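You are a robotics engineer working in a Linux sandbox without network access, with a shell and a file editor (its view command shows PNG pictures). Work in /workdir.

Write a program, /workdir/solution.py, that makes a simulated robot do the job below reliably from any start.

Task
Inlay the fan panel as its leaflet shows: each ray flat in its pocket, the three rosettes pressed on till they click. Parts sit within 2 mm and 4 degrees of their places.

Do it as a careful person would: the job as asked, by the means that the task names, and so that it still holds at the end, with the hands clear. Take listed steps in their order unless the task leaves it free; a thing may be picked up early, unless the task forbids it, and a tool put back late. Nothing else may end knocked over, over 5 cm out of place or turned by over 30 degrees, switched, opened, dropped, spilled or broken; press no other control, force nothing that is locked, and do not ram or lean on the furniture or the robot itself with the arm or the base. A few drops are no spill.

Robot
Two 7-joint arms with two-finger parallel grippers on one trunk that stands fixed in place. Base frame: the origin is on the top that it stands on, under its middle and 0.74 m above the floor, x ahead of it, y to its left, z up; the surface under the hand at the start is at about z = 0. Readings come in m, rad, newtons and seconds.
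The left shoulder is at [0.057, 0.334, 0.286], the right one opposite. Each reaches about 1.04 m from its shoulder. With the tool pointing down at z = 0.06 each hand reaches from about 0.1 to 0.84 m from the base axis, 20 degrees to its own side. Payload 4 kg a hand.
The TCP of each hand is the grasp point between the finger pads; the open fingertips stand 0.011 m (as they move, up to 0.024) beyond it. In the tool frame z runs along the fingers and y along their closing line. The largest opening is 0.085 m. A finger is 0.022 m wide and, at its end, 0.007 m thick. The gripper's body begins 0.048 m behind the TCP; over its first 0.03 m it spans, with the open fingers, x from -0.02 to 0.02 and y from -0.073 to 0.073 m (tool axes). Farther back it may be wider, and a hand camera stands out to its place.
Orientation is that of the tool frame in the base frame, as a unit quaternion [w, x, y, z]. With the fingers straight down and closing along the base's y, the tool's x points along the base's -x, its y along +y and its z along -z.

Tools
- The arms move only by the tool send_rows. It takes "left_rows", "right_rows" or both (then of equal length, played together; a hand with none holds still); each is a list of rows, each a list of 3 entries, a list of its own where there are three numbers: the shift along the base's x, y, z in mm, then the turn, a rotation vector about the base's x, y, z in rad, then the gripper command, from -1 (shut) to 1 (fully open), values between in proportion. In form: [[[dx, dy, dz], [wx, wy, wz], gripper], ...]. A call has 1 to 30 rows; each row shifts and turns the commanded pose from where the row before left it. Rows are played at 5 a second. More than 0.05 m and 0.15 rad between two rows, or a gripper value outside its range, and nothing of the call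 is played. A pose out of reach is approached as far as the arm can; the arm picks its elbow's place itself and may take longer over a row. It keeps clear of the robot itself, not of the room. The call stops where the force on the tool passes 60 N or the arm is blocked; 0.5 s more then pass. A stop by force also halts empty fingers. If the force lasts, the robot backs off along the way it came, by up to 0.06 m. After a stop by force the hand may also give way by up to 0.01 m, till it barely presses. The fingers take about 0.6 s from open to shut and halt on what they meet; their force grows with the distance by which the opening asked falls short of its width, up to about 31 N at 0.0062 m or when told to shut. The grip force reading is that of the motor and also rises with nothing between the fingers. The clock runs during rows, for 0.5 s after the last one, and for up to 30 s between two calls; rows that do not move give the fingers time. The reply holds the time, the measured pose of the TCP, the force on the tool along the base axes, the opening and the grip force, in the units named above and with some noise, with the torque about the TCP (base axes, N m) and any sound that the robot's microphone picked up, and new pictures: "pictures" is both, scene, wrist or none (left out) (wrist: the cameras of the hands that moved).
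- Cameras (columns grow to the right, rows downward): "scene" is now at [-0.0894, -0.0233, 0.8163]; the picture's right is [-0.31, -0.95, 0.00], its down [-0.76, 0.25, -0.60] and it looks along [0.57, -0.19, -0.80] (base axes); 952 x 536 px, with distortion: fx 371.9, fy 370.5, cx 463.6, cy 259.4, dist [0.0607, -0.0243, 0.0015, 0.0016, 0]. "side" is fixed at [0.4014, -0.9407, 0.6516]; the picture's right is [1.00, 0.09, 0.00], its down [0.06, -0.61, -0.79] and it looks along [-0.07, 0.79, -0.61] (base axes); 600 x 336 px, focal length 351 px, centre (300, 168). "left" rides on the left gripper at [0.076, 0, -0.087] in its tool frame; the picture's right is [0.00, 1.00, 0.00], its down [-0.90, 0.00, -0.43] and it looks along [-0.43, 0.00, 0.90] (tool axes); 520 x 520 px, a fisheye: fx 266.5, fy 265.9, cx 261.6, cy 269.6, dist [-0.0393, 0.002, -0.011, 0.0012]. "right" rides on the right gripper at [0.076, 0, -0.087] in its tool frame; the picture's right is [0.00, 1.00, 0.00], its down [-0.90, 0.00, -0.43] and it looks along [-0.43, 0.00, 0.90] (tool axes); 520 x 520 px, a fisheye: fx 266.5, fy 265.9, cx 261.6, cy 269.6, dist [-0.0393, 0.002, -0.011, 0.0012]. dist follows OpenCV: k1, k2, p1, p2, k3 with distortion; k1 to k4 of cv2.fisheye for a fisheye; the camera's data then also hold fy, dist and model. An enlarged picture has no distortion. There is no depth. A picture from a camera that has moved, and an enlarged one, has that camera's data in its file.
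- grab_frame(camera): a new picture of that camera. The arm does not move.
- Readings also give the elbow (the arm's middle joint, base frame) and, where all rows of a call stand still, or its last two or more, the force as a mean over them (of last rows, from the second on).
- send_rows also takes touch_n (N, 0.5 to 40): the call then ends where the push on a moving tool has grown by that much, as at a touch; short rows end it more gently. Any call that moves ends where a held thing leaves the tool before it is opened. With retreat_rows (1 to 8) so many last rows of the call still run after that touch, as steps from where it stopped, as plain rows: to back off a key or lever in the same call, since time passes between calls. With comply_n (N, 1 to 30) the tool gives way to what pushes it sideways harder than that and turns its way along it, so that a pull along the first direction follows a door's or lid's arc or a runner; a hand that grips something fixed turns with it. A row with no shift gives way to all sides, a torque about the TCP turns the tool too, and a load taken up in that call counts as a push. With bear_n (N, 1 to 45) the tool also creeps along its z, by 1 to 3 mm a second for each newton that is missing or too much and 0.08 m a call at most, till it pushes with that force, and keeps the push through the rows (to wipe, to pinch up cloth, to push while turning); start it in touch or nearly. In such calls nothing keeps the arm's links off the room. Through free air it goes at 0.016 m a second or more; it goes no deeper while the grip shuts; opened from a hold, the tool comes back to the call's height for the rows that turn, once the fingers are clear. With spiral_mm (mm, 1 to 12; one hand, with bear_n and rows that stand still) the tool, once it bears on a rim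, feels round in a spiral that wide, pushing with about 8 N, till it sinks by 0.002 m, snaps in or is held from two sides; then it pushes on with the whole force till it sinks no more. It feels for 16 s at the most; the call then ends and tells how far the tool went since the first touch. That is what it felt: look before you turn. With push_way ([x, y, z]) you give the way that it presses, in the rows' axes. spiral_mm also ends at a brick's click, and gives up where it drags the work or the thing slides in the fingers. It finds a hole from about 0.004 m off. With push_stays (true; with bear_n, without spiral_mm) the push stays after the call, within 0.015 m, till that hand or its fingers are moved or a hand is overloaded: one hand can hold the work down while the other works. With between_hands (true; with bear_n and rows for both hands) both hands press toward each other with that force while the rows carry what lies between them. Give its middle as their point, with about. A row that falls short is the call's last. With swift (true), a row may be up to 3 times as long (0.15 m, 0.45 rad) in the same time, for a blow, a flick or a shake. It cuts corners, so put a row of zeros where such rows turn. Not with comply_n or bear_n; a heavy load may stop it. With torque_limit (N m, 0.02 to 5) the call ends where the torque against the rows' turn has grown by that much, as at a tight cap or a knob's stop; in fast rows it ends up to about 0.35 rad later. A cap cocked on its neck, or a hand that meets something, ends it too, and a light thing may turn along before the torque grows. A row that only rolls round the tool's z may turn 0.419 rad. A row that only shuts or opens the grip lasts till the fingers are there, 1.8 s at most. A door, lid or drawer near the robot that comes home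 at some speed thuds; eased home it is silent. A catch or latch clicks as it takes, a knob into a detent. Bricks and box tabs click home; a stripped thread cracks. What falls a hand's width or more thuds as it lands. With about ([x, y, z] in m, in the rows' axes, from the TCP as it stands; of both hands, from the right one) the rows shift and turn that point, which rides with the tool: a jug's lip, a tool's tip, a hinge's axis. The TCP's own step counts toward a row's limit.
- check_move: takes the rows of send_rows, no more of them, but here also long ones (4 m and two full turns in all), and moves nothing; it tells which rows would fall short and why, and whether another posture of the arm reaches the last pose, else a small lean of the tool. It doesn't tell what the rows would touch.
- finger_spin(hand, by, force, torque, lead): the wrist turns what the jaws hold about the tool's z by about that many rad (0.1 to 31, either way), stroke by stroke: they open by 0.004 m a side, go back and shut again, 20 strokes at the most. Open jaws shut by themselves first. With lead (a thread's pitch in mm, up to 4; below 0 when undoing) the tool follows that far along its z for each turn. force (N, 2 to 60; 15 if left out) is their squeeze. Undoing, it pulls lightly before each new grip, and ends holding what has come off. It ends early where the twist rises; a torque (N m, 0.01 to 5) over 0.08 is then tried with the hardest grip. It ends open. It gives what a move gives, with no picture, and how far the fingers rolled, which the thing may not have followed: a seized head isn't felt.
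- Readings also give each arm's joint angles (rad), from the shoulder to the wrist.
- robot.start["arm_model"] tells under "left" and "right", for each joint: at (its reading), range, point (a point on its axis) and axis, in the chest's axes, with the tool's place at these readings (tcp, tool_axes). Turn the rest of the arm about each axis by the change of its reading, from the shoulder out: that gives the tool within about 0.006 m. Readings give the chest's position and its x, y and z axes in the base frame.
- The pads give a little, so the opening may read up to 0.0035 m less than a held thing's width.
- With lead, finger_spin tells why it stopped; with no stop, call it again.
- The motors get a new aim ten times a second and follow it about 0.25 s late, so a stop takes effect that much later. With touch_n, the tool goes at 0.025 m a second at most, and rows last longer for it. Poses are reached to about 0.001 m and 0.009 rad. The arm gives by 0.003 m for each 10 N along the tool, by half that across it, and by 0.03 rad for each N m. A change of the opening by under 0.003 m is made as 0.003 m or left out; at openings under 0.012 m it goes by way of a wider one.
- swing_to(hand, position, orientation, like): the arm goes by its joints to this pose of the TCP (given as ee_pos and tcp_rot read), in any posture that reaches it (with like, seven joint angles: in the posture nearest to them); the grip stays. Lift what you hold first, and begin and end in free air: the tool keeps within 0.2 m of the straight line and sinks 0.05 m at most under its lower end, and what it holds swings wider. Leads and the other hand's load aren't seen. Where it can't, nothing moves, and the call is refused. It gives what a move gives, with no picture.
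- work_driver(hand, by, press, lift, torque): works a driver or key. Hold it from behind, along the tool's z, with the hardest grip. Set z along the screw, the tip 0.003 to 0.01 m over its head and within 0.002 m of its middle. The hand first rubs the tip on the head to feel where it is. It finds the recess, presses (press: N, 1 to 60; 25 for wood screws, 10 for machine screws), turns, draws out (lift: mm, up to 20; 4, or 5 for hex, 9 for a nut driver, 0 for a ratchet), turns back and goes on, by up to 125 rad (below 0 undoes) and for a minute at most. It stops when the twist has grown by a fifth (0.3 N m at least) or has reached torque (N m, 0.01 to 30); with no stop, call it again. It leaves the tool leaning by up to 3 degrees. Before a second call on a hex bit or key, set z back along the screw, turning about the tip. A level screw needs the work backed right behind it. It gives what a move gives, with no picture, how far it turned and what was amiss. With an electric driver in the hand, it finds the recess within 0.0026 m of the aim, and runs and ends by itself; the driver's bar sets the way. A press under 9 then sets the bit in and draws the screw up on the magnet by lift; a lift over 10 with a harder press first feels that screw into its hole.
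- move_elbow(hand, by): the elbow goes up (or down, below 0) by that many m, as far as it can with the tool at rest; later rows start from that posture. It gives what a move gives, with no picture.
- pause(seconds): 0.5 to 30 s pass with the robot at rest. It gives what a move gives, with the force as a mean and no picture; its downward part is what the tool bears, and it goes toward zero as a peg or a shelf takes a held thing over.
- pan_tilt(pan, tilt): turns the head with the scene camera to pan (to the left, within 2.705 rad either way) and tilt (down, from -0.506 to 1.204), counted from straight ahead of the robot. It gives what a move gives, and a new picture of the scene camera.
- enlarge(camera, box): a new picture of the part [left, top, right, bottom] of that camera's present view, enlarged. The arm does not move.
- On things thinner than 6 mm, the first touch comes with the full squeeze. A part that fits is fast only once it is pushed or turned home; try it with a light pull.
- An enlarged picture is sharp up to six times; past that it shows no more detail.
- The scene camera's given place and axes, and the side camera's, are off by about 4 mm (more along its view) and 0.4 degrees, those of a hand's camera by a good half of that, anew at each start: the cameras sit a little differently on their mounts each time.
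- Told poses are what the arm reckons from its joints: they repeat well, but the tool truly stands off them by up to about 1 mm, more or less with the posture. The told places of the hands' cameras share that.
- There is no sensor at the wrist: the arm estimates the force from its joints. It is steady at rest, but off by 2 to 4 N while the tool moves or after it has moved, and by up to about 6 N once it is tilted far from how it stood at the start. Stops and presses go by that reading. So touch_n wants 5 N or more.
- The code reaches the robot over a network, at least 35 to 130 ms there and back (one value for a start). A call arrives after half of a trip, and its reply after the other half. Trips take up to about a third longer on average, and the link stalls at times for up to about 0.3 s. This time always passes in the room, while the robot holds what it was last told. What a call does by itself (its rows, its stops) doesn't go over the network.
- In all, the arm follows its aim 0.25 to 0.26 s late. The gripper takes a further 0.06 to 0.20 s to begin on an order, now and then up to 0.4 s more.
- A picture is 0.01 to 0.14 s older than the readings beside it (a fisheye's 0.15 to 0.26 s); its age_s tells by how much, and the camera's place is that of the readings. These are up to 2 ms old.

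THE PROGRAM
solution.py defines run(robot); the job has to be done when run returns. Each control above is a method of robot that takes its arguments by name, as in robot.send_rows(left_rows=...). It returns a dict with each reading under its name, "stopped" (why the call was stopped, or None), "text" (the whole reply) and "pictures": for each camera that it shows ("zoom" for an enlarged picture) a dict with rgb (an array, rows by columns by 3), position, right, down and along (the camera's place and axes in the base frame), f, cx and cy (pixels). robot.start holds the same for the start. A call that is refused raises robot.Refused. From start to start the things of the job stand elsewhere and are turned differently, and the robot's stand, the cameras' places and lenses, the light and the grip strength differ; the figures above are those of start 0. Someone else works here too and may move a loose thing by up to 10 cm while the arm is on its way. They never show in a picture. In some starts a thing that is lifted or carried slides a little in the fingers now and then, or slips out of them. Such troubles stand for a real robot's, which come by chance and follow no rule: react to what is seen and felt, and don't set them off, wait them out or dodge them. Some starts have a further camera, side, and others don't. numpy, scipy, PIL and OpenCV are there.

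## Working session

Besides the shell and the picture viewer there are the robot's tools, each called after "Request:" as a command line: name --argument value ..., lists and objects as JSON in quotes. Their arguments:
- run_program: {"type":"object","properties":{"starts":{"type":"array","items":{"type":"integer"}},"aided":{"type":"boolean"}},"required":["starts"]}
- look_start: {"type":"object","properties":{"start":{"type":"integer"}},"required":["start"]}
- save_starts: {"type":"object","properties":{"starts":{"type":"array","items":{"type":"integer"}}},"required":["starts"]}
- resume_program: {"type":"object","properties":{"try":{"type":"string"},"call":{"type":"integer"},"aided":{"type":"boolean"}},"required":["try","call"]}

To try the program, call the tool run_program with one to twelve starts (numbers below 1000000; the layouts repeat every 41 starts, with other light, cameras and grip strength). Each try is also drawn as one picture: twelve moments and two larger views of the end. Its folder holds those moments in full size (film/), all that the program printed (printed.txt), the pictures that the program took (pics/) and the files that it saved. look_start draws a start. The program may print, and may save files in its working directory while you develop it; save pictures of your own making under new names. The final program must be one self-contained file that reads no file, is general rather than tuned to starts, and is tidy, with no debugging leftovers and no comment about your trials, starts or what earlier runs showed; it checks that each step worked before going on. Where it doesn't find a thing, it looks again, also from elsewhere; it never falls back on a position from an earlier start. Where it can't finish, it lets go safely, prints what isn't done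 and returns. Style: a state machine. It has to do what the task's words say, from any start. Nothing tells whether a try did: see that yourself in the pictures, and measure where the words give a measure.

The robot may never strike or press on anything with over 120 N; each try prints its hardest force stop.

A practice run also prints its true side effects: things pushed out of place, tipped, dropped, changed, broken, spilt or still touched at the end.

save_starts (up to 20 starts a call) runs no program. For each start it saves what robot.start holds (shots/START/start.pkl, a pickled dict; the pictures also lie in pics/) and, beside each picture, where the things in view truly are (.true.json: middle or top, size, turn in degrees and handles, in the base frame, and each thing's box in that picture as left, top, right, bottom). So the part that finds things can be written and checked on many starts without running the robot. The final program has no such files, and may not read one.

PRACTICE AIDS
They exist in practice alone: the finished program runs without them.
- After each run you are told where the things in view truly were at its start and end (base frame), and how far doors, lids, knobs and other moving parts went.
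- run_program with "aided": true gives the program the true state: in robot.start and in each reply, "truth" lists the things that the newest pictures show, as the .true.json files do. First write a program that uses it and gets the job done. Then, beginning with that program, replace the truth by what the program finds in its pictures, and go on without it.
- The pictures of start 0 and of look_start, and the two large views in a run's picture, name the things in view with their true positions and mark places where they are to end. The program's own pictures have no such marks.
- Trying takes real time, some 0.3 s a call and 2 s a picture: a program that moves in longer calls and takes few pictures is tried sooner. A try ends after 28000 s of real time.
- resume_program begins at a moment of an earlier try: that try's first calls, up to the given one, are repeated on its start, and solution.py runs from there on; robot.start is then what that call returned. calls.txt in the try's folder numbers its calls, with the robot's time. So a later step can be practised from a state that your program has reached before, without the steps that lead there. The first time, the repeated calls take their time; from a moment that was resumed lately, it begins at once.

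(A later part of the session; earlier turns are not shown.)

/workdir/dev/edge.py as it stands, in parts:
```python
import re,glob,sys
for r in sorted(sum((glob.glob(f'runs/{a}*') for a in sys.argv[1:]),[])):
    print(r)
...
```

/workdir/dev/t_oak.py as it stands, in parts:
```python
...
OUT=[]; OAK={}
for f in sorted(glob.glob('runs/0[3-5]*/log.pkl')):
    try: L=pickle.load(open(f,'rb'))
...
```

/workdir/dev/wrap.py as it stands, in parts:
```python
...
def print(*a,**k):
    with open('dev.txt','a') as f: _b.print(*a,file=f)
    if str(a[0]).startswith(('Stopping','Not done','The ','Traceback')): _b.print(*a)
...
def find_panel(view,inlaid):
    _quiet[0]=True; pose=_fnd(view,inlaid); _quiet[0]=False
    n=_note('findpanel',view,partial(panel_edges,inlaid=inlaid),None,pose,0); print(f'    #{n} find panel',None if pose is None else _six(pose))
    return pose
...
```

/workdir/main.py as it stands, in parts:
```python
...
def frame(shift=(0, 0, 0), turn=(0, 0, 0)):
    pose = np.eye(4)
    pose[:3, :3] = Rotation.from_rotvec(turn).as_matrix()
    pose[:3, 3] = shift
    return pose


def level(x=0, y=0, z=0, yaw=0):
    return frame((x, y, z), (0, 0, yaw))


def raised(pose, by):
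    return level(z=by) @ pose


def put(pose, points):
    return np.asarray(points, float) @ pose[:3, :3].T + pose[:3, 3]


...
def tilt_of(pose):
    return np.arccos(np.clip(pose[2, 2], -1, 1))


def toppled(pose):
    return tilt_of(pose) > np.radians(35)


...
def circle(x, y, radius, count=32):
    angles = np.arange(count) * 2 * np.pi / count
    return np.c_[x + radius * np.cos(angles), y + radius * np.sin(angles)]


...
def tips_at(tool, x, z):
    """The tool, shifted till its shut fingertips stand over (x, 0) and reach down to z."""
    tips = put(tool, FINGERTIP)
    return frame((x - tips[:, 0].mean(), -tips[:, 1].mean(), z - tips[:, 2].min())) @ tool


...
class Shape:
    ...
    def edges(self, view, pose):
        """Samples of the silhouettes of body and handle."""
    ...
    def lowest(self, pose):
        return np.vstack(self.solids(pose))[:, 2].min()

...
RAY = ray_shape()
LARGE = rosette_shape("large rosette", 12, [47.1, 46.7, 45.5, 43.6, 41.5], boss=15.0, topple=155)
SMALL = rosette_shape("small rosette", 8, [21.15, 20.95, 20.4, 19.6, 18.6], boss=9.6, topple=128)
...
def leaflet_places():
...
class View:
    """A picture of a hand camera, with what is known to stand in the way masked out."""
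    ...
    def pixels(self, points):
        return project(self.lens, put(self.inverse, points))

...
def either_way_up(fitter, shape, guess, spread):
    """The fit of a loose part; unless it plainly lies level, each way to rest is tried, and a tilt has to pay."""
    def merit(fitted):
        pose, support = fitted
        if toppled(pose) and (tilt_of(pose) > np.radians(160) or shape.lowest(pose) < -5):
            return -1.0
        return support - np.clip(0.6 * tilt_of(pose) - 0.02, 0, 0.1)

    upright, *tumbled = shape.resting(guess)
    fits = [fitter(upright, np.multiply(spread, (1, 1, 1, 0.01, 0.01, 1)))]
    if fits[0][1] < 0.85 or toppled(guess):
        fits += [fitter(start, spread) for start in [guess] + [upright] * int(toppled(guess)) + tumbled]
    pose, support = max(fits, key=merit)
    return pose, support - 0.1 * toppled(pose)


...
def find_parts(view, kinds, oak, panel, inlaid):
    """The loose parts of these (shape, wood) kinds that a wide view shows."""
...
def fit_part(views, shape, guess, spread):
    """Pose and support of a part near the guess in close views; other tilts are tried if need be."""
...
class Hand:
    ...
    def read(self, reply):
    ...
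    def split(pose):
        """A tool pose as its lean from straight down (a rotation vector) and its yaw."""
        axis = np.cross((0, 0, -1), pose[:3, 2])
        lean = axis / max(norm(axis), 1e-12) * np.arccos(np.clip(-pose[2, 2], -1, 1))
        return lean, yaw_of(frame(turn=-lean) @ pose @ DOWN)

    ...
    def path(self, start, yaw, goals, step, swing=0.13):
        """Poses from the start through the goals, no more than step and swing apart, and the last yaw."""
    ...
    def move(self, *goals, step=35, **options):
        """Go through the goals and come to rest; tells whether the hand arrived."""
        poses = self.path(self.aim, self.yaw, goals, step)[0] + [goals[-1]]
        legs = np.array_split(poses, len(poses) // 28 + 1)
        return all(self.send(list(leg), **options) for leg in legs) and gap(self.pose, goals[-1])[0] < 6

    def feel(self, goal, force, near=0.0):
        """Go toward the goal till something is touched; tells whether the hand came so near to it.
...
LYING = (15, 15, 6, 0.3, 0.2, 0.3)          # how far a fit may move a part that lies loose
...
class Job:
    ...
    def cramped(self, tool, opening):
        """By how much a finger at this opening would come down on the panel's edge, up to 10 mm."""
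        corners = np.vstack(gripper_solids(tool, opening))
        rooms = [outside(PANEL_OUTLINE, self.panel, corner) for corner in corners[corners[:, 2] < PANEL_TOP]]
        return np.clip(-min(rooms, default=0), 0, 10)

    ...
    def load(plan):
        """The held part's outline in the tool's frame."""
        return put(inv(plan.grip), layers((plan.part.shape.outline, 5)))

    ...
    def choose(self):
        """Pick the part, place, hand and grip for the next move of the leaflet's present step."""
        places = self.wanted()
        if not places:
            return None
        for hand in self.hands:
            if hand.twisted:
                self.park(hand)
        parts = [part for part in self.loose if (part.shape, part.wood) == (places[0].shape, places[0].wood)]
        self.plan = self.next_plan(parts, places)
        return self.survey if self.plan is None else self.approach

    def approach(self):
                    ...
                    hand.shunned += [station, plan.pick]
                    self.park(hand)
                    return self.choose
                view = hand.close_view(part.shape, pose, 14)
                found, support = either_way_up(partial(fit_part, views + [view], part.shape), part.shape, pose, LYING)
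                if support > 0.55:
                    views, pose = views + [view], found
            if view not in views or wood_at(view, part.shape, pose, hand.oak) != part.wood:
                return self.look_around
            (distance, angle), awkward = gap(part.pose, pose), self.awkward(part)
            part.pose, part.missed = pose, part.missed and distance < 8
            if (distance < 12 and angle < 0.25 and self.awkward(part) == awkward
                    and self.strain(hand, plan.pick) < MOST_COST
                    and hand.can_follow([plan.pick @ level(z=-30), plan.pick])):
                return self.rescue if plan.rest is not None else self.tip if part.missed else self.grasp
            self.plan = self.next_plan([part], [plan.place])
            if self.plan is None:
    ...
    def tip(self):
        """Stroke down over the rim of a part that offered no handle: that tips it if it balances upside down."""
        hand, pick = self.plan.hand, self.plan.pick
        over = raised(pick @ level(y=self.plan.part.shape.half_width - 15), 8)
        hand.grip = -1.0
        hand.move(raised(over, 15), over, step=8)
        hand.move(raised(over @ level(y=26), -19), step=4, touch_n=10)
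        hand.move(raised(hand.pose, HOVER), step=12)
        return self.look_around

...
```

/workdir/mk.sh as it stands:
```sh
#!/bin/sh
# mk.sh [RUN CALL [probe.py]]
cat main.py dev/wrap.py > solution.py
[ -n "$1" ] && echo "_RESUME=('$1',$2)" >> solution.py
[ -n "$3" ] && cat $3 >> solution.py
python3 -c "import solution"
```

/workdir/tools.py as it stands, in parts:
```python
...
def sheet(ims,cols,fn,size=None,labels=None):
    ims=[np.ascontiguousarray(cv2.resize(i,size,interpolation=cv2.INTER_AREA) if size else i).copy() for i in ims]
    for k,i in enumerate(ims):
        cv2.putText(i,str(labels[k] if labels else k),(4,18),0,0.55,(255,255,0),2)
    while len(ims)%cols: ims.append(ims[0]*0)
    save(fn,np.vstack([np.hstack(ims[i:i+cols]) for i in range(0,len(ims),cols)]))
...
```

```bash
cd /workdir; cat > dev/x.py <<'E'
def _tr(job,hand,label,near):
    r=job.robot.grab_frame(camera=hand.name)
    t=min((t for t in r['truth'] if 'lime' in t['name']),key=lambda t:norm(1000*np.array(t['centre'])-near))
    print('TR',label,t['centre'],t['yaw'],t['tilt'], hand.pose[:3,3].round(1), hand.push); return t
def _probe(job):
    plan=job.plan; hand=plan.hand; part=plan.part; near=part.pose[:3,3]
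    hand.grip=-1.0
    for name,x,pts in (('old',18,[(7,20.5),(20,11),(33,1.5)]),('wide',36,[(9,20.5),(22,11),(29,6),(36,1)]),('steep',36,[(21,20.5),(21,11),(30,4),(36,-4)]),('side',30,[(-36,20),(-36,3),(-26,3),(-16,6),(-8,9)])):
        t=_tr(job,hand,name,near)
        if t['tilt']<170: break
        pose=level(*(1000*np.array(t['centre'][:2])),13.3,np.radians(t['yaw']))
        for k,(y,z) in enumerate(pts):
            goal=pose@level(y=y)@tips_at(plan.grip,x,z)
            if k==0: hand.move(raised(goal,15),goal,step=8)
            else: hand.move(goal,step=4,touch_n=10); _tr(job,hand,f'   {y} {z}',near)
        hand.move(raised(hand.pose,45),step=12)
    _tr(job,hand,'end',near)
E
./mk.sh 058_start160 636 dev/x.py
```

```text
(no output)
```

Request:
resume_program --try "058_start160" --call 636 --aided true

```text
start 160: the program ran to its end; ended at 1185 s after 27 calls; force stops 0; side effects: none; picture: runs/059_start160/film.png
truly, at the start (base frame, m): fan panel middle [0.323, -0.042, 0.021], turned -87.0 degrees; walnut ray middle [0.355, 0.24, 0.021], turned -90.0 degrees; lime ray middle [0.241, -0.323, 0.021], turned 90.0 degrees; cherry ray middle [0.235, 0.24, 0.021], turned -90.0 degrees; lime ray middle [0.415, 0.24, 0.021], turned 90.0 degrees; walnut ray middle [0.381, -0.322, 0.021], turned 90.0 degrees; lime ray middle [0.495, -0.414, 0.021], turned 135.0 degrees; cherry ray middle [0.311, -0.322, 0.021], turned -90.0 degrees; lime ray middle [0.295, 0.24, 0.021], turned 90.0 degrees; walnut ray middle [0.487, 0.294, 0.021], turned 82.0 degrees; large rosette middle [0.354, -0.476, 0.02], turned 68.0 degrees; small rosette middle [0.286, 0.369, 0.02], turned 73.0 degrees; small rosette middle [0.373, 0.343, 0.02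], turned 12.0 degrees; fan panel leaflet middle [0.62, -0.05, 0.133], turned -90.0 degrees; ray board middle [0.355, 0.285, 0.005], turned -90.0 degrees; duster middle [0.557, 0.492, 0.018], its own corners [[0.616, 0.549, 0.003], [0.659, 0.472, 0.007], [0.42, 0.44, 0.001], [0.587, 0.565, 0.009]], 31% lying open
truly, at the end (base frame, m): fan panel middle [0.323, -0.042, 0.021], turned -87.0 degrees; walnut ray middle [0.361, -0.041, 0.032], turned 3.0 degrees; lime ray middle [0.241, -0.323, 0.021], turned 90.0 degrees; cherry ray middle [0.341, -0.106, 0.032], turned -37.0 degrees; lime ray middle [0.307, 0.043, 0.032], turned 63.0 degrees; walnut ray middle [0.284, -0.143, 0.032], turned -77.0 degrees; lime ray middle [0.436, -0.192, 0.012], turned -118.0 degrees; cherry ray middle [0.391, -0.319, 0.021], turned -65.0 degrees; lime ray middle [0.353, -0.006, 0.032], turned 23.0 degrees; walnut ray middle [0.274, 0.053, 0.032], turned 83.0 degrees; large rosette middle [0.354, -0.476, 0.02], turned 68.0 degrees; small rosette middle [0.286, 0.369, 0.02], turned 73.0 degrees; small rosette middle [0.373, 0.343, 0.02], turned 12.0 degrees; rosette board middle [0.351, -0.374, 0.005], turned -90.0 degrees; fan panel leaflet middle [0.62, -0.05, 0.133], turned -90.0 degrees; orange t-shirt middle [0.286, 0.518, 0.038], its own corners (two of the hem, then the upper outer ends) [[0.301, 0.433, 0.004], [0.273, 0.537, 0.002], [0.42, 0.447, 0.012], [0.225, 0.462, 0.001]], the middle of its top edge [0.324, 0.637, 0.004], 13% lying open
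```

```bash
cd /workdir; grep "TR\|Error\|line" runs/059_start160/dev.txt | cut -c1-220 | head -70
```

```text
TR old [0.429, -0.189, 0.012] -116.0 180 [ 421.2 -205.2   95.3] -1.9
TR    20 11 [0.429, -0.189, 0.012] -116.0 180 [ 438.8 -214.5   48.2] -3.3
TR    33 1.5 [0.428, -0.189, 0.012] -116.0 180 [ 451.5 -219.1   39. ] -2.8
TR wide [0.428, -0.189, 0.012] -116.0 180 [ 451.1 -219.    84. ] -3.6
TR    22 11 [0.428, -0.189, 0.012] -116.0 180 [ 433.  -230.9   48.1] -2.2
TR    29 6 [0.428, -0.189, 0.012] -117.0 180 [ 438.8 -234.    44. ] -3.3
TR    36 1 [0.428, -0.189, 0.012] -117.0 180 [ 444.5 -236.6   38.5] -1.6
TR steep [0.428, -0.189, 0.012] -117.0 180 [ 444.4 -237.1   84. ] -3.7
TR    21 11 [0.428, -0.189, 0.012] -117.0 180 [ 430.3 -230.6   48. ] -2.3
TR    30 4 [0.431, -0.19, 0.012] -118.0 165 [ 439.1 -235.    42.1] -1.5
TR    36 -4 [0.436, -0.192, 0.012] -118.0 136 [ 443.7 -237.5   33.4] -0.6
TR side [0.436, -0.192, 0.012] -118.0 136 [ 443.6 -237.4   78.7] -2.9
TR end [0.436, -0.192, 0.012] -118.0 136 [ 443.6 -237.4   78.7] -2.9
```

```bash
cd /workdir; cat > dev/x.py <<'E'
def _tr(job,hand,label,near):
    r=job.robot.grab_frame(camera=hand.name)
    t=min((t for t in r['truth'] if 'lime' in t['name']),key=lambda t:norm(1000*np.array(t['centre'])-near))
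    print('TR',label,t['centre'],t['yaw'],t['tilt'], hand.pose[:3,3].round(1), hand.push); return t
def _probe(job):
    plan=job.plan; hand=plan.hand; part=plan.part; near=part.pose[:3,3]
    hand.grip=-1.0
    t=_tr(job,hand,'start',near)
    over=part.pose@level(y=19)@tips_at(plan.grip,36,16)
    hand.move(raised(over,15),over,step=8)
    hand.feel(raised(over,-12),6); _tr(job,hand,'felt',near)
    for k in range(5):
        hand.move(frame(4*part.pose[:3,1])@hand.aim,step=1.5,bear_n=6,push_way=[0,0,-1]); _tr(job,hand,f'  {k}',near)
    hand.move(raised(hand.pose,45),step=12)
    _tr(job,hand,'end',near)
E
./mk.sh 058_start160 636 dev/x.py
```

```text
(no output)
```

Request:
resume_program --try "058_start160" --call 636 --aided true

```text
start 160: the program ran to its end; ended at 1175 s after 17 calls; force stops 0; side effects: none; picture: runs/060_start160/film.png
truly, at the start (base frame, m): fan panel middle [0.323, -0.042, 0.021], turned -87.0 degrees; walnut ray middle [0.355, 0.24, 0.021], turned -90.0 degrees; lime ray middle [0.241, -0.323, 0.021], turned 90.0 degrees; cherry ray middle [0.235, 0.24, 0.021], turned -90.0 degrees; lime ray middle [0.415, 0.24, 0.021], turned 90.0 degrees; walnut ray middle [0.381, -0.322, 0.021], turned 90.0 degrees; lime ray middle [0.495, -0.414, 0.021], turned 135.0 degrees; cherry ray middle [0.311, -0.322, 0.021], turned -90.0 degrees; lime ray middle [0.295, 0.24, 0.021], turned 90.0 degrees; walnut ray middle [0.487, 0.294, 0.021], turned 82.0 degrees; large rosette middle [0.354, -0.476, 0.02], turned 68.0 degrees; small rosette middle [0.286, 0.369, 0.02], turned 73.0 degrees; small rosette middle [0.373, 0.343, 0.02], turned 12.0 degrees; fan panel leaflet middle [0.62, -0.05, 0.133], turned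 -90.0 degrees; ray board middle [0.355, 0.285, 0.005], turned -90.0 degrees; duster middle [0.557, 0.492, 0.018], its own corners [[0.616, 0.549, 0.003], [0.659, 0.472, 0.007], [0.42, 0.44, 0.001], [0.587, 0.565, 0.009]], 31% lying open
truly, at the end (base frame, m): fan panel middle [0.323, -0.042, 0.021], turned -87.0 degrees; walnut ray middle [0.361, -0.041, 0.032], turned 3.0 degrees; lime ray middle [0.241, -0.323, 0.021], turned 90.0 degrees; cherry ray middle [0.341, -0.106, 0.032], turned -37.0 degrees; lime ray middle [0.307, 0.043, 0.032], turned 63.0 degrees; walnut ray middle [0.284, -0.143, 0.032], turned -77.0 degrees; lime ray middle [0.424, -0.187, 0.012], turned -124.0 degrees; cherry ray middle [0.391, -0.319, 0.021], turned -65.0 degrees; lime ray middle [0.353, -0.006, 0.032], turned 23.0 degrees; walnut ray middle [0.274, 0.053, 0.032], turned 83.0 degrees; large rosette middle [0.354, -0.476, 0.02], turned 68.0 degrees; small rosette middle [0.286, 0.369, 0.02], turned 73.0 degrees; small rosette middle [0.373, 0.343, 0.02], turned 12.0 degrees; rosette board middle [0.351, -0.374, 0.005], turned -90.0 degrees; fan panel leaflet middle [0.62, -0.05, 0.133], turned -90.0 degrees; orange t-shirt middle [0.286, 0.518, 0.038], its own corners (two of the hem, then the upper outer ends) [[0.301, 0.433, 0.004], [0.273, 0.537, 0.002], [0.42, 0.447, 0.012], [0.225, 0.462, 0.001]], the middle of its top edge [0.324, 0.637, 0.004], 13% lying open
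```

```bash
cd /workdir; grep "TR\|Error\|line\|send" runs/060_start160/dev.txt | cut -c1-220 | head -70
```

```text
TR start [0.429, -0.189, 0.012] -116.0 180 [ 421.2 -205.2   95.3] -1.9
    send r {'touch_n': 6} -> None [ 429.8 -229.6   41. ] F [ 2.7  0.9 -3.4] {}
    send r {'touch_n': 6} -> None [ 430.4 -229.7   41.2] F [ 2.2  0.9 -3.9] {}
TR felt [0.432, -0.19, 0.012] -123.0 136 [ 430.4 -229.7   41.2] -3.9
    send r {'bear_n': 6, 'push_way': [0, 0, -1]} -> None [ 435.2 -232.3   28.4] F [ 2.7  0.4 -0.8] {}
TR   0 [0.427, -0.188, 0.012] -120.0 131 [ 435.2 -232.3   28.4] -0.8
    send r {'bear_n': 6, 'push_way': [0, 0, -1]} -> None [ 435.2 -232.3   23.9] F [-5.5  2.  10.1] {}
TR   1 [0.424, -0.187, 0.012] -124.0 136 [ 435.2 -232.3   23.9] 10.1
    send r {'bear_n': 6, 'push_way': [0, 0, -1]} -> None [ 438.1 -233.7   23.8] F [-3.9  4.   7.7] {}
TR   2 [0.424, -0.187, 0.012] -124.0 136 [ 438.1 -233.7   23.8] 7.7
    send r {'bear_n': 6, 'push_way': [0, 0, -1]} -> None [ 442.3 -235.5   23.8] F [-2.7  4.5  7. ] {}
TR   3 [0.424, -0.187, 0.012] -124.0 136 [ 442.3 -235.5   23.8] 7.0
    send r {'bear_n': 6, 'push_way': [0, 0, -1]} -> None [ 446.2 -237.2   23.8] F [-2.   4.8  7.3] {}
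TR   4 [0.424, -0.187, 0.012] -124.0 136 [ 446.2 -237.2   23.8] 7.3
TR end [0.424, -0.187, 0.012] -124.0 136 [ 448.4 -238.8   66.4] -2.7
```

```bash
cd /workdir; cp main.py dev/main_v11a.py; python3 - <<'E'
s=open('main.py').read()
def rep(a,b):
    global s
    assert s.count(a)==1,(s.count(a),a)
    s=s.replace(a,b)
rep('''        """Stroke down over the rim of a part that offered no handle: that tips it if it balances upside down."""
        hand, pick = self.plan.hand, self.plan.pick
        over = raised(pick @ level(y=self.plan.part.shape.half_width - 15), 8)
        hand.grip = -1.0
        hand.move(raised(over, 15), over, step=8)
        hand.move(raised(over @ level(y=26), -19), step=4, touch_n=10)
''','''        """Press on the rim of a part that offered no handle: that tips it if it balances upside down."""
        hand, part = self.plan.hand, self.plan.part
        x, y = part.shape.outline[part.shape.outline[:, 1].argmax()]
        middle = part.pose @ tips_at(self.plan.grip, x, part.shape.wall)
        over, under = min(((raised(middle @ level(y=side * (y - 3)), 6), raised(middle @ level(y=side * (y + 1)), -8))
                           for side in (1, -1)), key=lambda stroke: self.cramped(stroke[1], 0))
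        hand.grip = -1.0
        hand.move(raised(over, 20), over, step=8)
        hand.move(under, step=4, touch_n=10)
''')
open('main.py','w').write(s)
E
cat > dev/t_edge.py <<'E'
import sys, pickle, glob, numpy as np, cv2, time
from types import SimpleNamespace as NS
cv2.setNumThreads(1)
exec(open(sys.argv[1]).read())
def mkview(e):
    lens=dict(e['lens']); lens['rgb']=cv2.imdecode(e['png'],1); h=e['hand']
    return View(lens,NS(camera_error=h['error'],pose=h['pose'],opening=h['opening']))
SH={s.name:s for s in (RAY,LARGE,SMALL)}
mode=sys.argv[2]; out=[]
for r in sorted(sum((glob.glob(f'runs/{a}*') for a in sys.argv[3:]),[])):
    L=pickle.load(open(r+'/log.pkl','rb')); seen=set(); panel=None; inl=[]
    for n,e in enumerate(L):
        if e['kind'] in('panel','findpanel') and e['pose'] is not None: panel=e['pose']
        tr=e['hand']['truth'] or []
        if mode=='wide' and e['kind']=='wide' and e['state']=='look_around':
            for t in tr:
                sh=next((s for k,s in SH.items() if k in t['name'] and 'board' not in t['name']),None); c=1000*np.array(t['centre'])
                key=(t['name'],*np.round(c/6),round(t['tilt']/6))
                if sh is None or t['tilt']<8 or key in seen or norm(c[:2]-e['cam'][:2,3])>150: continue
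                seen.add(key); wood=t['name'].split()[0] if sh is RAY else 'cherry' if sh is LARGE else 'walnut'
                inlaid=[p for p in leaflet_places() if any(norm(1000*np.array(u['centre'])-put(panel@p.pose,(0,0,11.5)))<4 for u in tr)]
                ps=[p for p in find_parts(mkview(e),[(sh,wood)],e['hand']['oak'],panel,inlaid) if norm(put(p.pose,(0,0,11.5))[:2]-c[:2])<25]
                p=max(ps,key=lambda p:p.support,default=None)
                print(r[-3:],n,t['name'],'tilt',t['tilt'],'->',p and '%.0f sup %.2f off %.0f'%(np.degrees(tilt_of(p.pose)),p.support,norm(put(p.pose,(0,0,11.5))-c)),flush=True)
        if mode=='close' and e['state']=='approach' and e['kind'] in SH and (n==0 or not np.array_equal(L[n-1]['cam'],e['cam'])) and (L[n-1]['state']!='approach'):
            sh=SH[e['kind']]; groups=[[e]]
            for f in L[n+1:]:
                if f['state']!='approach': break
                if np.array_equal(f['cam'],groups[-1][0]['cam']): groups[-1].append(f)
                else: groups.append([f])
            groups=groups[:2 if sh is RAY else 1]
            guess=groups[0][1]['guess'] if len(groups[0])>1 else e['guess']
            ts=[t for t in tr if sh.name in t['name'] and 'board' not in t['name'] and norm(1000*np.array(t['centre'][:2])-guess[:2,3])<25]
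            if not ts or ts[0]['tilt']<8: continue
            t=ts[0]; c=1000*np.array(t['centre']); key=(t['name'],*np.round(c/6),round(t['tilt']/6),round(tilt_of(guess),0))
            if key in seen: continue
            seen.add(key); views=[]; pose=guess; t0=time.time()
            for g in groups:
                v=mkview(g[0]); found,sup=either_way_up(partial(fit_part,views+[v],sh),sh,pose,LYING)
                if sup>0.55: views,pose=views+[v],found
            print(r[-3:],n,t['name'],'tilt',t['tilt'],'guess %.0f'%np.degrees(tilt_of(guess)),'-> %.0f sup %.2f off %.0f'%(np.degrees(tilt_of(found)),sup,norm(put(found,(0,0,11.5))-c)),'%.0fs'%(time.time()-t0),flush=True)
E
cp main.py dev/main_v11b.py
python3 - <<'E'
s=open('main.py').read()
a='''        fits += [fitter(start, spread) for start in [guess] + [upright] * int(toppled(guess)) + tumbled]
'''
assert a in s
s=s.replace(a,a+'''        flipped = max(fits, key=merit)[0] @ frame((0, 0, shape.wall), (np.pi, 0, 0))
        fits.append(fitter(flipped, spread))
''')
open('main.py','w').write(s)
E
export OMP_NUM_THREADS=1 OPENBLAS_NUM_THREADS=1
(python3 dev/t_edge.py dev/main_v11b.py wide 058 > /tmp/w0.txt &  python3 dev/t_edge.py main.py wide 058 > /tmp/w1.txt; wait); paste /tmp/w0.txt <(sed 's/.*->/ =>/' /tmp/w1.txt)
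```

```text
158 14 walnut ray tilt 13 -> 0 sup 0.85 off 15	 => 0 sup 0.85 off 15
158 32 walnut ray tilt 146 -> 3 sup 0.65 off 10	 => 3 sup 0.65 off 10Traceback (most recent call last):
  File "/workdir/dev/t_edge.py", line 18, in <module>
    key=(t['name'],*np.round(c/6),round(t['tilt']/6))
                                        ~^^^^^^^^
KeyError: 'tilt'
Traceback (most recent call last):
  File "/workdir/dev/t_edge.py", line 18, in <module>
    key=(t['name'],*np.round(c/6),round(t['tilt']/6))
                                        ~^^^^^^^^
KeyError: 'tilt'
```

```bash
cd /workdir; sed -i "s/tr=e\['hand'\]\['truth'\] or \[\]/tr=[t for t in e['hand']['truth'] or [] if 'tilt' in t]/" dev/t_edge.py
export OMP_NUM_THREADS=1 OPENBLAS_NUM_THREADS=1
(python3 dev/t_edge.py dev/main_v11b.py wide 058 > /tmp/w0.txt &  python3 dev/t_edge.py main.py wide 058 > /tmp/w1.txt; wait); paste /tmp/w0.txt <(sed 's/.*->/ =>/' /tmp/w1.txt)
```

```text
158 14 walnut ray tilt 13 -> 0 sup 0.85 off 15	 => 0 sup 0.85 off 15
158 32 walnut ray tilt 146 -> 3 sup 0.65 off 10	 => 3 sup 0.65 off 10
158 61 walnut ray tilt 136 -> 2 sup 0.80 off 10	 => 2 sup 0.80 off 10
158 111 cherry ray tilt 169 -> 7 sup 0.89 off 7	 => 7 sup 0.89 off 7
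158 162 cherry ray tilt 136 -> 135 sup 0.88 off 5	 => 135 sup 0.88 off 5
158 183 cherry ray tilt 15 -> 0 sup 0.90 off 15	 => 0 sup 0.90 off 15
158 239 lime ray tilt 13 -> 0 sup 0.86 off 12	 => 0 sup 0.86 off 12
158 256 lime ray tilt 180 -> 0 sup 0.96 off 10	 => 0 sup 0.96 off 10
158 265 lime ray tilt 12 -> 0 sup 0.89 off 13	 => 0 sup 0.89 off 13
158 283 lime ray tilt 35 -> 25 sup 0.81 off 12	 => 25 sup 0.81 off 12
158 426 lime ray tilt 136 -> 150 sup 0.64 off 12	 => 43 sup 0.79 off 14
158 465 large rosette tilt 32 -> 149 sup 0.90 off 19	 => 149 sup 0.90 off 19
158 611 small rosette tilt 33 -> 138 sup 0.78 off 15	 => 138 sup 0.78 off 15
159 14 walnut ray tilt 12 -> 0 sup 0.86 off 14	 => 0 sup 0.86 off 14
159 40 walnut ray tilt 180 -> 0 sup 0.98 off 10	 => 0 sup 0.98 off 10
159 45 walnut ray tilt 180 -> 0 sup 0.96 off 9	 => 0 sup 0.96 off 9
159 57 walnut ray tilt 136 -> 135 sup 0.83 off 3	 => 135 sup 0.83 off 3
159 72 walnut ray tilt 140 -> 142 sup 0.77 off 3	 => 146 sup 0.79 off 5
159 95 cherry ray tilt 12 -> 0 sup 0.96 off 13	 => 0 sup 0.96 off 13
159 120 cherry ray tilt 51 -> 123 sup 0.53 off 3	 => 123 sup 0.53 off 3
159 141 cherry ray tilt 28 -> 4 sup 0.84 off 5	 => 4 sup 0.84 off 5
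159 167 lime ray tilt 11 -> 0 sup 0.92 off 12	 => 0 sup 0.92 off 12
159 192 lime ray tilt 12 -> 0 sup 0.89 off 12	 => 0 sup 0.89 off 12
159 217 lime ray tilt 180 -> 0 sup 0.98 off 11	 => 0 sup 0.98 off 11
159 227 lime ray tilt 136 -> 134 sup 0.84 off 5	 => 134 sup 0.84 off 5
159 269 large rosette tilt 16 -> 15 sup 1.00 off 4	 => 15 sup 1.00 off 4
159 289 small rosette tilt 132 -> None	 => None
160 14 walnut ray tilt 45 -> 141 sup 0.64 off 15	 => 40 sup 0.74 off 2
160 57 walnut ray tilt 10 -> 5 sup 0.84 off 7	 => 5 sup 0.84 off 7
160 67 walnut ray tilt 28 -> 149 sup 0.72 off 13	 => 30 sup 0.94 off 2
160 221 cherry ray tilt 176 -> 0 sup 0.98 off 4	 => 0 sup 0.98 off 4
160 240 cherry ray tilt 180 -> 0 sup 0.98 off 8	 => 0 sup 0.98 off 8
160 299 lime ray tilt 12 -> 0 sup 0.92 off 16	 => 0 sup 0.92 off 16
160 330 lime ray tilt 20 -> 7 sup 0.71 off 20	 => 7 sup 0.71 off 20
160 357 lime ray tilt 180 -> 0 sup 0.94 off 10	 => 0 sup 0.94 off 10
160 362 lime ray tilt 180 -> 0 sup 0.94 off 11	 => 0 sup 0.94 off 11
160 391 lime ray tilt 12 -> 10 sup 0.68 off 1	 => 10 sup 0.68 off 1
160 400 cherry ray tilt 136 -> 135 sup 0.85 off 2	 => 135 sup 0.85 off 2
160 405 lime ray tilt 136 -> 136 sup 0.85 off 5	 => 136 sup 0.85 off 5
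160 427 large rosette tilt 40 -> None	 => 41 sup 0.83 off 2
160 453 large rosette tilt 15 -> 13 sup 0.99 off 3	 => 13 sup 0.99 off 3
160 483 small rosette tilt 114 -> None	 => None
160 520 small rosette tilt 132 -> 130 sup 0.84 off 5	 => 130 sup 0.84 off 5
160 532 small rosette tilt 132 -> 129 sup 0.85 off 3	 => 129 sup 0.85 off 3
161 22 walnut ray tilt 136 -> 133 sup 0.86 off 3	 => 133 sup 0.86 off 3
161 33 walnut ray tilt 180 -> 0 sup 0.98 off 10	 => 0 sup 0.98 off 10
161 46 walnut ray tilt 136 -> 136 sup 0.87 off 4	 => 136 sup 0.87 off 4
161 100 cherry ray tilt 167 -> 7 sup 0.97 off 9	 => 7 sup 0.97 off 9
161 169 cherry ray tilt 136 -> 135 sup 0.83 off 4	 => 135 sup 0.83 off 4
161 191 cherry ray tilt 24 -> 152 sup 0.73 off 13	 => 24 sup 0.95 off 2
161 328 lime ray tilt 17 -> 8 sup 0.87 off 11	 => 8 sup 0.87 off 11
161 364 lime ray tilt 13 -> 9 sup 1.00 off 5	 => 9 sup 1.00 off 5
161 381 cherry ray tilt 11 -> 9 sup 0.99 off 8	 => 9 sup 0.99 off 8
161 381 lime ray tilt 168 -> 6 sup 0.94 off 3	 => 6 sup 0.94 off 3
161 406 lime ray tilt 168 -> 7 sup 0.92 off 3	 => 7 sup 0.92 off 3
161 439 lime ray tilt 168 -> 0 sup 0.89 off 2	 => 0 sup 0.89 off 2
161 517 large rosette tilt 14 -> 14 sup 1.00 off 3	 => 14 sup 1.00 off 3
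161 547 small rosette tilt 132 -> None	 => None
```

```bash
cd /workdir; export OMP_NUM_THREADS=1 OPENBLAS_NUM_THREADS=1
(timeout 560 python3 dev/t_edge.py dev/main_v11b.py close 058 > /tmp/c0.txt &  timeout 560 python3 dev/t_edge.py main.py close 058 > /tmp/c1.txt; wait); paste /tmp/c0.txt <(sed 's/.*->/ =>/' /tmp/c1.txt)
```

```text
158 15 walnut ray tilt 13 guess 0 -> 13 sup 0.95 off 1 3s	 => 13 sup 0.95 off 1 3s
158 33 walnut ray tilt 146 guess 3 -> 145 sup 0.87 off 2 3s	 => 145 sup 0.87 off 2 4s
158 62 walnut ray tilt 136 guess 2 -> 134 sup 0.78 off 2 5s	 => 134 sup 0.78 off 2 6s
158 112 cherry ray tilt 169 guess 7 -> 11 sup 0.97 off 12 2s	 => 11 sup 0.97 off 12 2s
158 163 cherry ray tilt 136 guess 135 -> 137 sup 0.71 off 2 6s	 => 137 sup 0.71 off 2 7s
158 184 cherry ray tilt 15 guess 0 -> 151 sup 0.54 off 11 5s	 => 15 sup 0.98 off 1 6s
158 240 lime ray tilt 13 guess 0 -> 13 sup 0.96 off 1 3s	 => 13 sup 0.96 off 1 3s
158 257 lime ray tilt 180 guess 0 -> 0 sup 0.98 off 12 0s	 => 0 sup 0.98 off 12 0s
158 266 lime ray tilt 12 guess 0 -> 13 sup 0.96 off 2 3s	 => 13 sup 0.96 off 2 3s
158 284 lime ray tilt 35 guess 25 -> 144 sup 0.88 off 10 3s	 => 144 sup 0.88 off 10 3s
158 304 lime ray tilt 35 guess 134 -> 34 sup 0.99 off 0 3s	 => 34 sup 0.99 off 0 3s
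158 427 lime ray tilt 136 guess 150 -> 138 sup 0.90 off 3 4s	 => 138 sup 0.90 off 3 4s
158 466 large rosette tilt 32 guess 149 -> 149 sup 0.39 off 18 8s	 => 32 sup 0.79 off 1 8s
158 612 small rosette tilt 33 guess 138 -> 147 sup 0.42 off 19 9s	 => 33 sup 0.79 off 2 10s
158 650 small rosette tilt 33 guess 0 -> 33 sup 0.95 off 1 8s	 => 33 sup 0.95 off 1 9s
159 15 walnut ray tilt 12 guess 0 -> 12 sup 0.85 off 1 5s	 => 12 sup 0.85 off 1 7s
159 41 walnut ray tilt 180 guess 0 -> 0 sup 0.98 off 12 0s	 => 0 sup 0.98 off 12 0s
159 53 walnut ray tilt 180 guess 0 -> 0 sup 0.98 off 12 0s	 => 0 sup 0.98 off 12 0s
159 58 walnut ray tilt 136 guess 135 -> 134 sup 0.77 off 2 5s	 => 134 sup 0.77 off 2 6s
159 73 walnut ray tilt 140 guess 142 -> 140 sup 0.74 off 2 5s	 => 140 sup 0.74 off 2 6s
159 96 cherry ray tilt 12 guess 0 -> 11 sup 0.98 off 2 4s	 => 11 sup 0.98 off 2 4s
159 121 cherry ray tilt 51 guess 123 -> 51 sup 0.85 off 1 5s	 => 51 sup 0.85 off 1 6s
159 142 cherry ray tilt 28 guess 4 -> 29 sup 0.91 off 1 4s	 => 29 sup 0.91 off 1 6s
159 175 lime ray tilt 11 guess 0 -> 11 sup 0.99 off 1 3s	 => 11 sup 0.99 off 1 3s
159 193 lime ray tilt 12 guess 0 -> 12 sup 0.93 off 1 3s	 => 12 sup 0.93 off 1 3s
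159 218 lime ray tilt 180 guess 0 -> 0 sup 0.95 off 12 0s	 => 0 sup 0.95 off 12 0s
159 228 lime ray tilt 136 guess 134 -> 136 sup 0.72 off 2 6s	 => 136 sup 0.72 off 2 8s
159 270 large rosette tilt 16 guess 15 -> 16 sup 0.98 off 2 3s	 => 16 sup 0.98 off 2 4s
159 312 small rosette tilt 132 guess 0 -> 107 sup 0.21 off 3 9s	 => 107 sup 0.21 off 3 10s
159 333 small rosette tilt 132 guess 131 -> 133 sup 0.77 off 2 7s	 => 133 sup 0.77 off 2 7s
160 15 walnut ray tilt 45 guess 141 -> 140 sup 0.23 off 16 4s	 => 49 sup 0.61 off 2 5s
160 58 walnut ray tilt 10 guess 5 -> 10 sup 0.96 off 1 4s	 => 10 sup 0.96 off 1 4s
160 68 walnut ray tilt 28 guess 149 -> 149 sup 0.32 off 13 4s	 => 28 sup 0.78 off 1 5s
160 79 walnut ray tilt 28 guess 136 -> 27 sup 0.97 off 1 4s	 => 153 sup 0.87 off 11 4s
160 222 cherry ray tilt 176 guess 0 -> 4 sup 0.98 off 12 2s	 => 4 sup 0.98 off 12 3s
160 236 cherry ray tilt 180 guess 0 -> 0 sup 0.98 off 12 0s	 => 0 sup 0.98 off 12 0s
160 313 lime ray tilt 11 guess 0 -> 11 sup 0.99 off 2 4s	 => 11 sup 0.99 off 2 4s
160 331 lime ray tilt 20 guess 7 -> 20 sup 0.84 off 1 6s	 => 20 sup 0.84 off 1 8s
160 358 lime ray tilt 180 guess 0 -> 0 sup 0.97 off 13 0s	 => 0 sup 0.97 off 13 0s
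160 363 lime ray tilt 180 guess 0 -> 0 sup 0.97 off 12 0s	 => 0 sup 0.97 off 12 0s
160 392 lime ray tilt 12 guess 10 -> 12 sup 0.67 off 1 5s	 => 12 sup 0.67 off 1 7s
160 406 lime ray tilt 136 guess 136 -> 136 sup 0.71 off 1 5s	 => 136 sup 0.71 off 1 7s
160 432 large rosette tilt 40 guess 7 -> 40 sup 0.85 off 0 6s	 => 40 sup 0.85 off 0 7s
160 454 large rosette tilt 15 guess 13 -> 15 sup 0.99 off 1 4s	 => 15 sup 0.99 off 1 4s
160 506 small rosette tilt 114 guess 116 -> 114 sup 0.65 off 2 10s	 => 114 sup 0.65 off 2 10s
160 521 small rosette tilt 132 guess 130 -> 0 sup 0.14 off 15 11s	 => 0 sup 0.14 off 15 11s
161 23 walnut ray tilt 136 guess 133 -> 134 sup 0.74 off 1 6s	 => 134 sup 0.74 off 1 7s
161 34 walnut ray tilt 180 guess 0 -> 0 sup 0.94 off 12 0s	 => 0 sup 0.94 off 12 0s
161 47 walnut ray tilt 136 guess 136 -> 135 sup 0.78 off 1 4s	 => 135 sup 0.78 off 1 6s
161 101 cherry ray tilt 167 guess 7 -> 11 sup 0.86 off 12 3s	 => 11 sup 0.86 off 12 3s
161 170 cherry ray tilt 136 guess 135 -> 136 sup 0.80 off 1 7s	 => 136 sup 0.80 off 1 8s
161 192 cherry ray tilt 24 guess 152 -> 149 sup 0.27 off 12 4s	 => 31 sup 0.70 off 2 5s
161 279 cherry ray tilt 24 guess 137 -> 157 sup 0.86 off 11 4s	 => 157 sup 0.86 off 11 4s
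161 329 lime ray tilt 17 guess 8 -> 17 sup 0.98 off 1 4s	 => 17 sup 0.98 off 1 4s
161 342 lime ray tilt 11 guess 9 -> 11 sup 0.99 off 2 3s	 => 11 sup 0.99 off 2 3s
161 365 lime ray tilt 13 guess 9 -> 13 sup 1.00 off 1 3s	 => 13 sup 1.00 off 1 3s
161 382 lime ray tilt 168 guess 6 -> 12 sup 0.93 off 13 3s	 => 12 sup 0.93 off 13 4s
161 407 lime ray tilt 168 guess 7 -> 11 sup 0.92 off 14 4s	 => 11 sup 0.92 off 14 4s
161 440 lime ray tilt 168 guess 0 -> 12 sup 0.94 off 12 3s	 => 12 sup 0.94 off 12 3s
161 518 large rosette tilt 14 guess 14 -> 15 sup 0.99 off 1 5s	 => 15 sup 0.99 off 1 5s
```

```bash
cd /workdir; export OMP_NUM_THREADS=1 OPENBLAS_NUM_THREADS=1
cat > dev/x2.py <<'E'
import sys, pickle, numpy as np, cv2
from types import SimpleNamespace as NS
sys.path.insert(0,'.'); from tools import sheet
exec(open('main.py').read())
def mkview(e):
    lens=dict(e['lens']); lens['rgb']=cv2.imdecode(e['png'],1); h=e['hand']
    return View(lens,NS(camera_error=h['error'],pose=h['pose'],opening=h['opening']))
ims=[]
for r,n in (('158',284),('160',79),('161',279)):
    L=pickle.load(open(f'runs/058_start{r}/log.pkl','rb')); groups=[[L[n]]]
    for f in L[n+1:]:
        if f['state']!='approach': break
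        if np.array_equal(f['cam'],groups[-1][0]['cam']): groups[-1].append(f)
        else: groups.append([f])
    pose=groups[0][1]['guess']; views=[]; print(r,n)
    for g in groups[:2]:
        v=mkview(g[0])
        def ft(s,sp):
            p,u=fit_part(views+[v],RAY,s,sp); print('    start %.0f -> %.0f sup %.2f low %.0f'%(np.degrees(tilt_of(s)),np.degrees(tilt_of(p)),u,RAY.lowest(p))); return p,u
        found,sup=either_way_up(ft,RAY,pose,LYING); print('  ',np.degrees(tilt_of(found)),sup)
        if sup>0.55: views,pose=views+[v],found
        im=v.rgb.copy()
        for a,b in v.pixels(put(found,RAY.edges(v,found)['point'])): cv2.circle(im,(int(a),int(b)),1,(0,255,0),-1)
        ims.append(im)
sheet(ims[::2]+ims[1::2],3,'v.png',(480,480))
E
python3 dev/x2.py
```

```text
158 284
    start 0 -> 0 sup 0.55 low 3
    start 25 -> 35 sup 0.98 low 1
    start 136 -> 145 sup 1.00 low -1
    start 136 -> 165 sup 0.65 low -8
    start 35 -> 35 sup 0.98 low 1
   145.17725855684958 0.9
    start 0 -> 0 sup 0.29 low 9
    start 145 -> 144 sup 0.98 low -0
    start 0 -> 18 sup 0.55 low 5
    start 136 -> 144 sup 0.98 low -0
    start 136 -> 163 sup 0.59 low -3
    start 36 -> 35 sup 0.98 low 2
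   144.3087702424353 0.8794871794871795
160 79
    start 0 -> 0 sup 0.54 low 0
    start 136 -> 164 sup 0.71 low 3
    start 0 -> 28 sup 0.92 low -0
    start 136 -> 152 sup 0.90 low -4
    start 136 -> 164 sup 0.71 low 2
    start 152 -> 153 sup 0.91 low -4
   27.976754093952685 0.9197393956196286
    start 0 -> 0 sup 0.19 low 10
    start 28 -> 27 sup 0.97 low -0
    start 136 -> 149 sup 0.94 low -4
    start 136 -> 144 sup 0.28 low -3
    start 153 -> 153 sup 0.97 low -4
   152.84321188777662 0.8692307692307693
161 279
    start 0 -> 0 sup 0.30 low 9
    start 137 -> 127 sup 0.45 low -1
    start 0 -> 11 sup 0.58 low 1
    start 136 -> 156 sup 0.98 low 18
    start 136 -> 137 sup 0.38 low 15
    start 24 -> 24 sup 0.97 low 22
   156.01284356960068 0.8807692307692307
    start 0 -> 0 sup 0.32 low 18
    start 156 -> 157 sup 0.95 low 17
    start 0 -> 25 sup 0.70 low 12
    start 136 -> 157 sup 0.96 low 17
    start 136 -> 171 sup 0.64 low 14
    start 23 -> 24 sup 0.95 low 21
   156.52454704475767 0.8611650485436894
```

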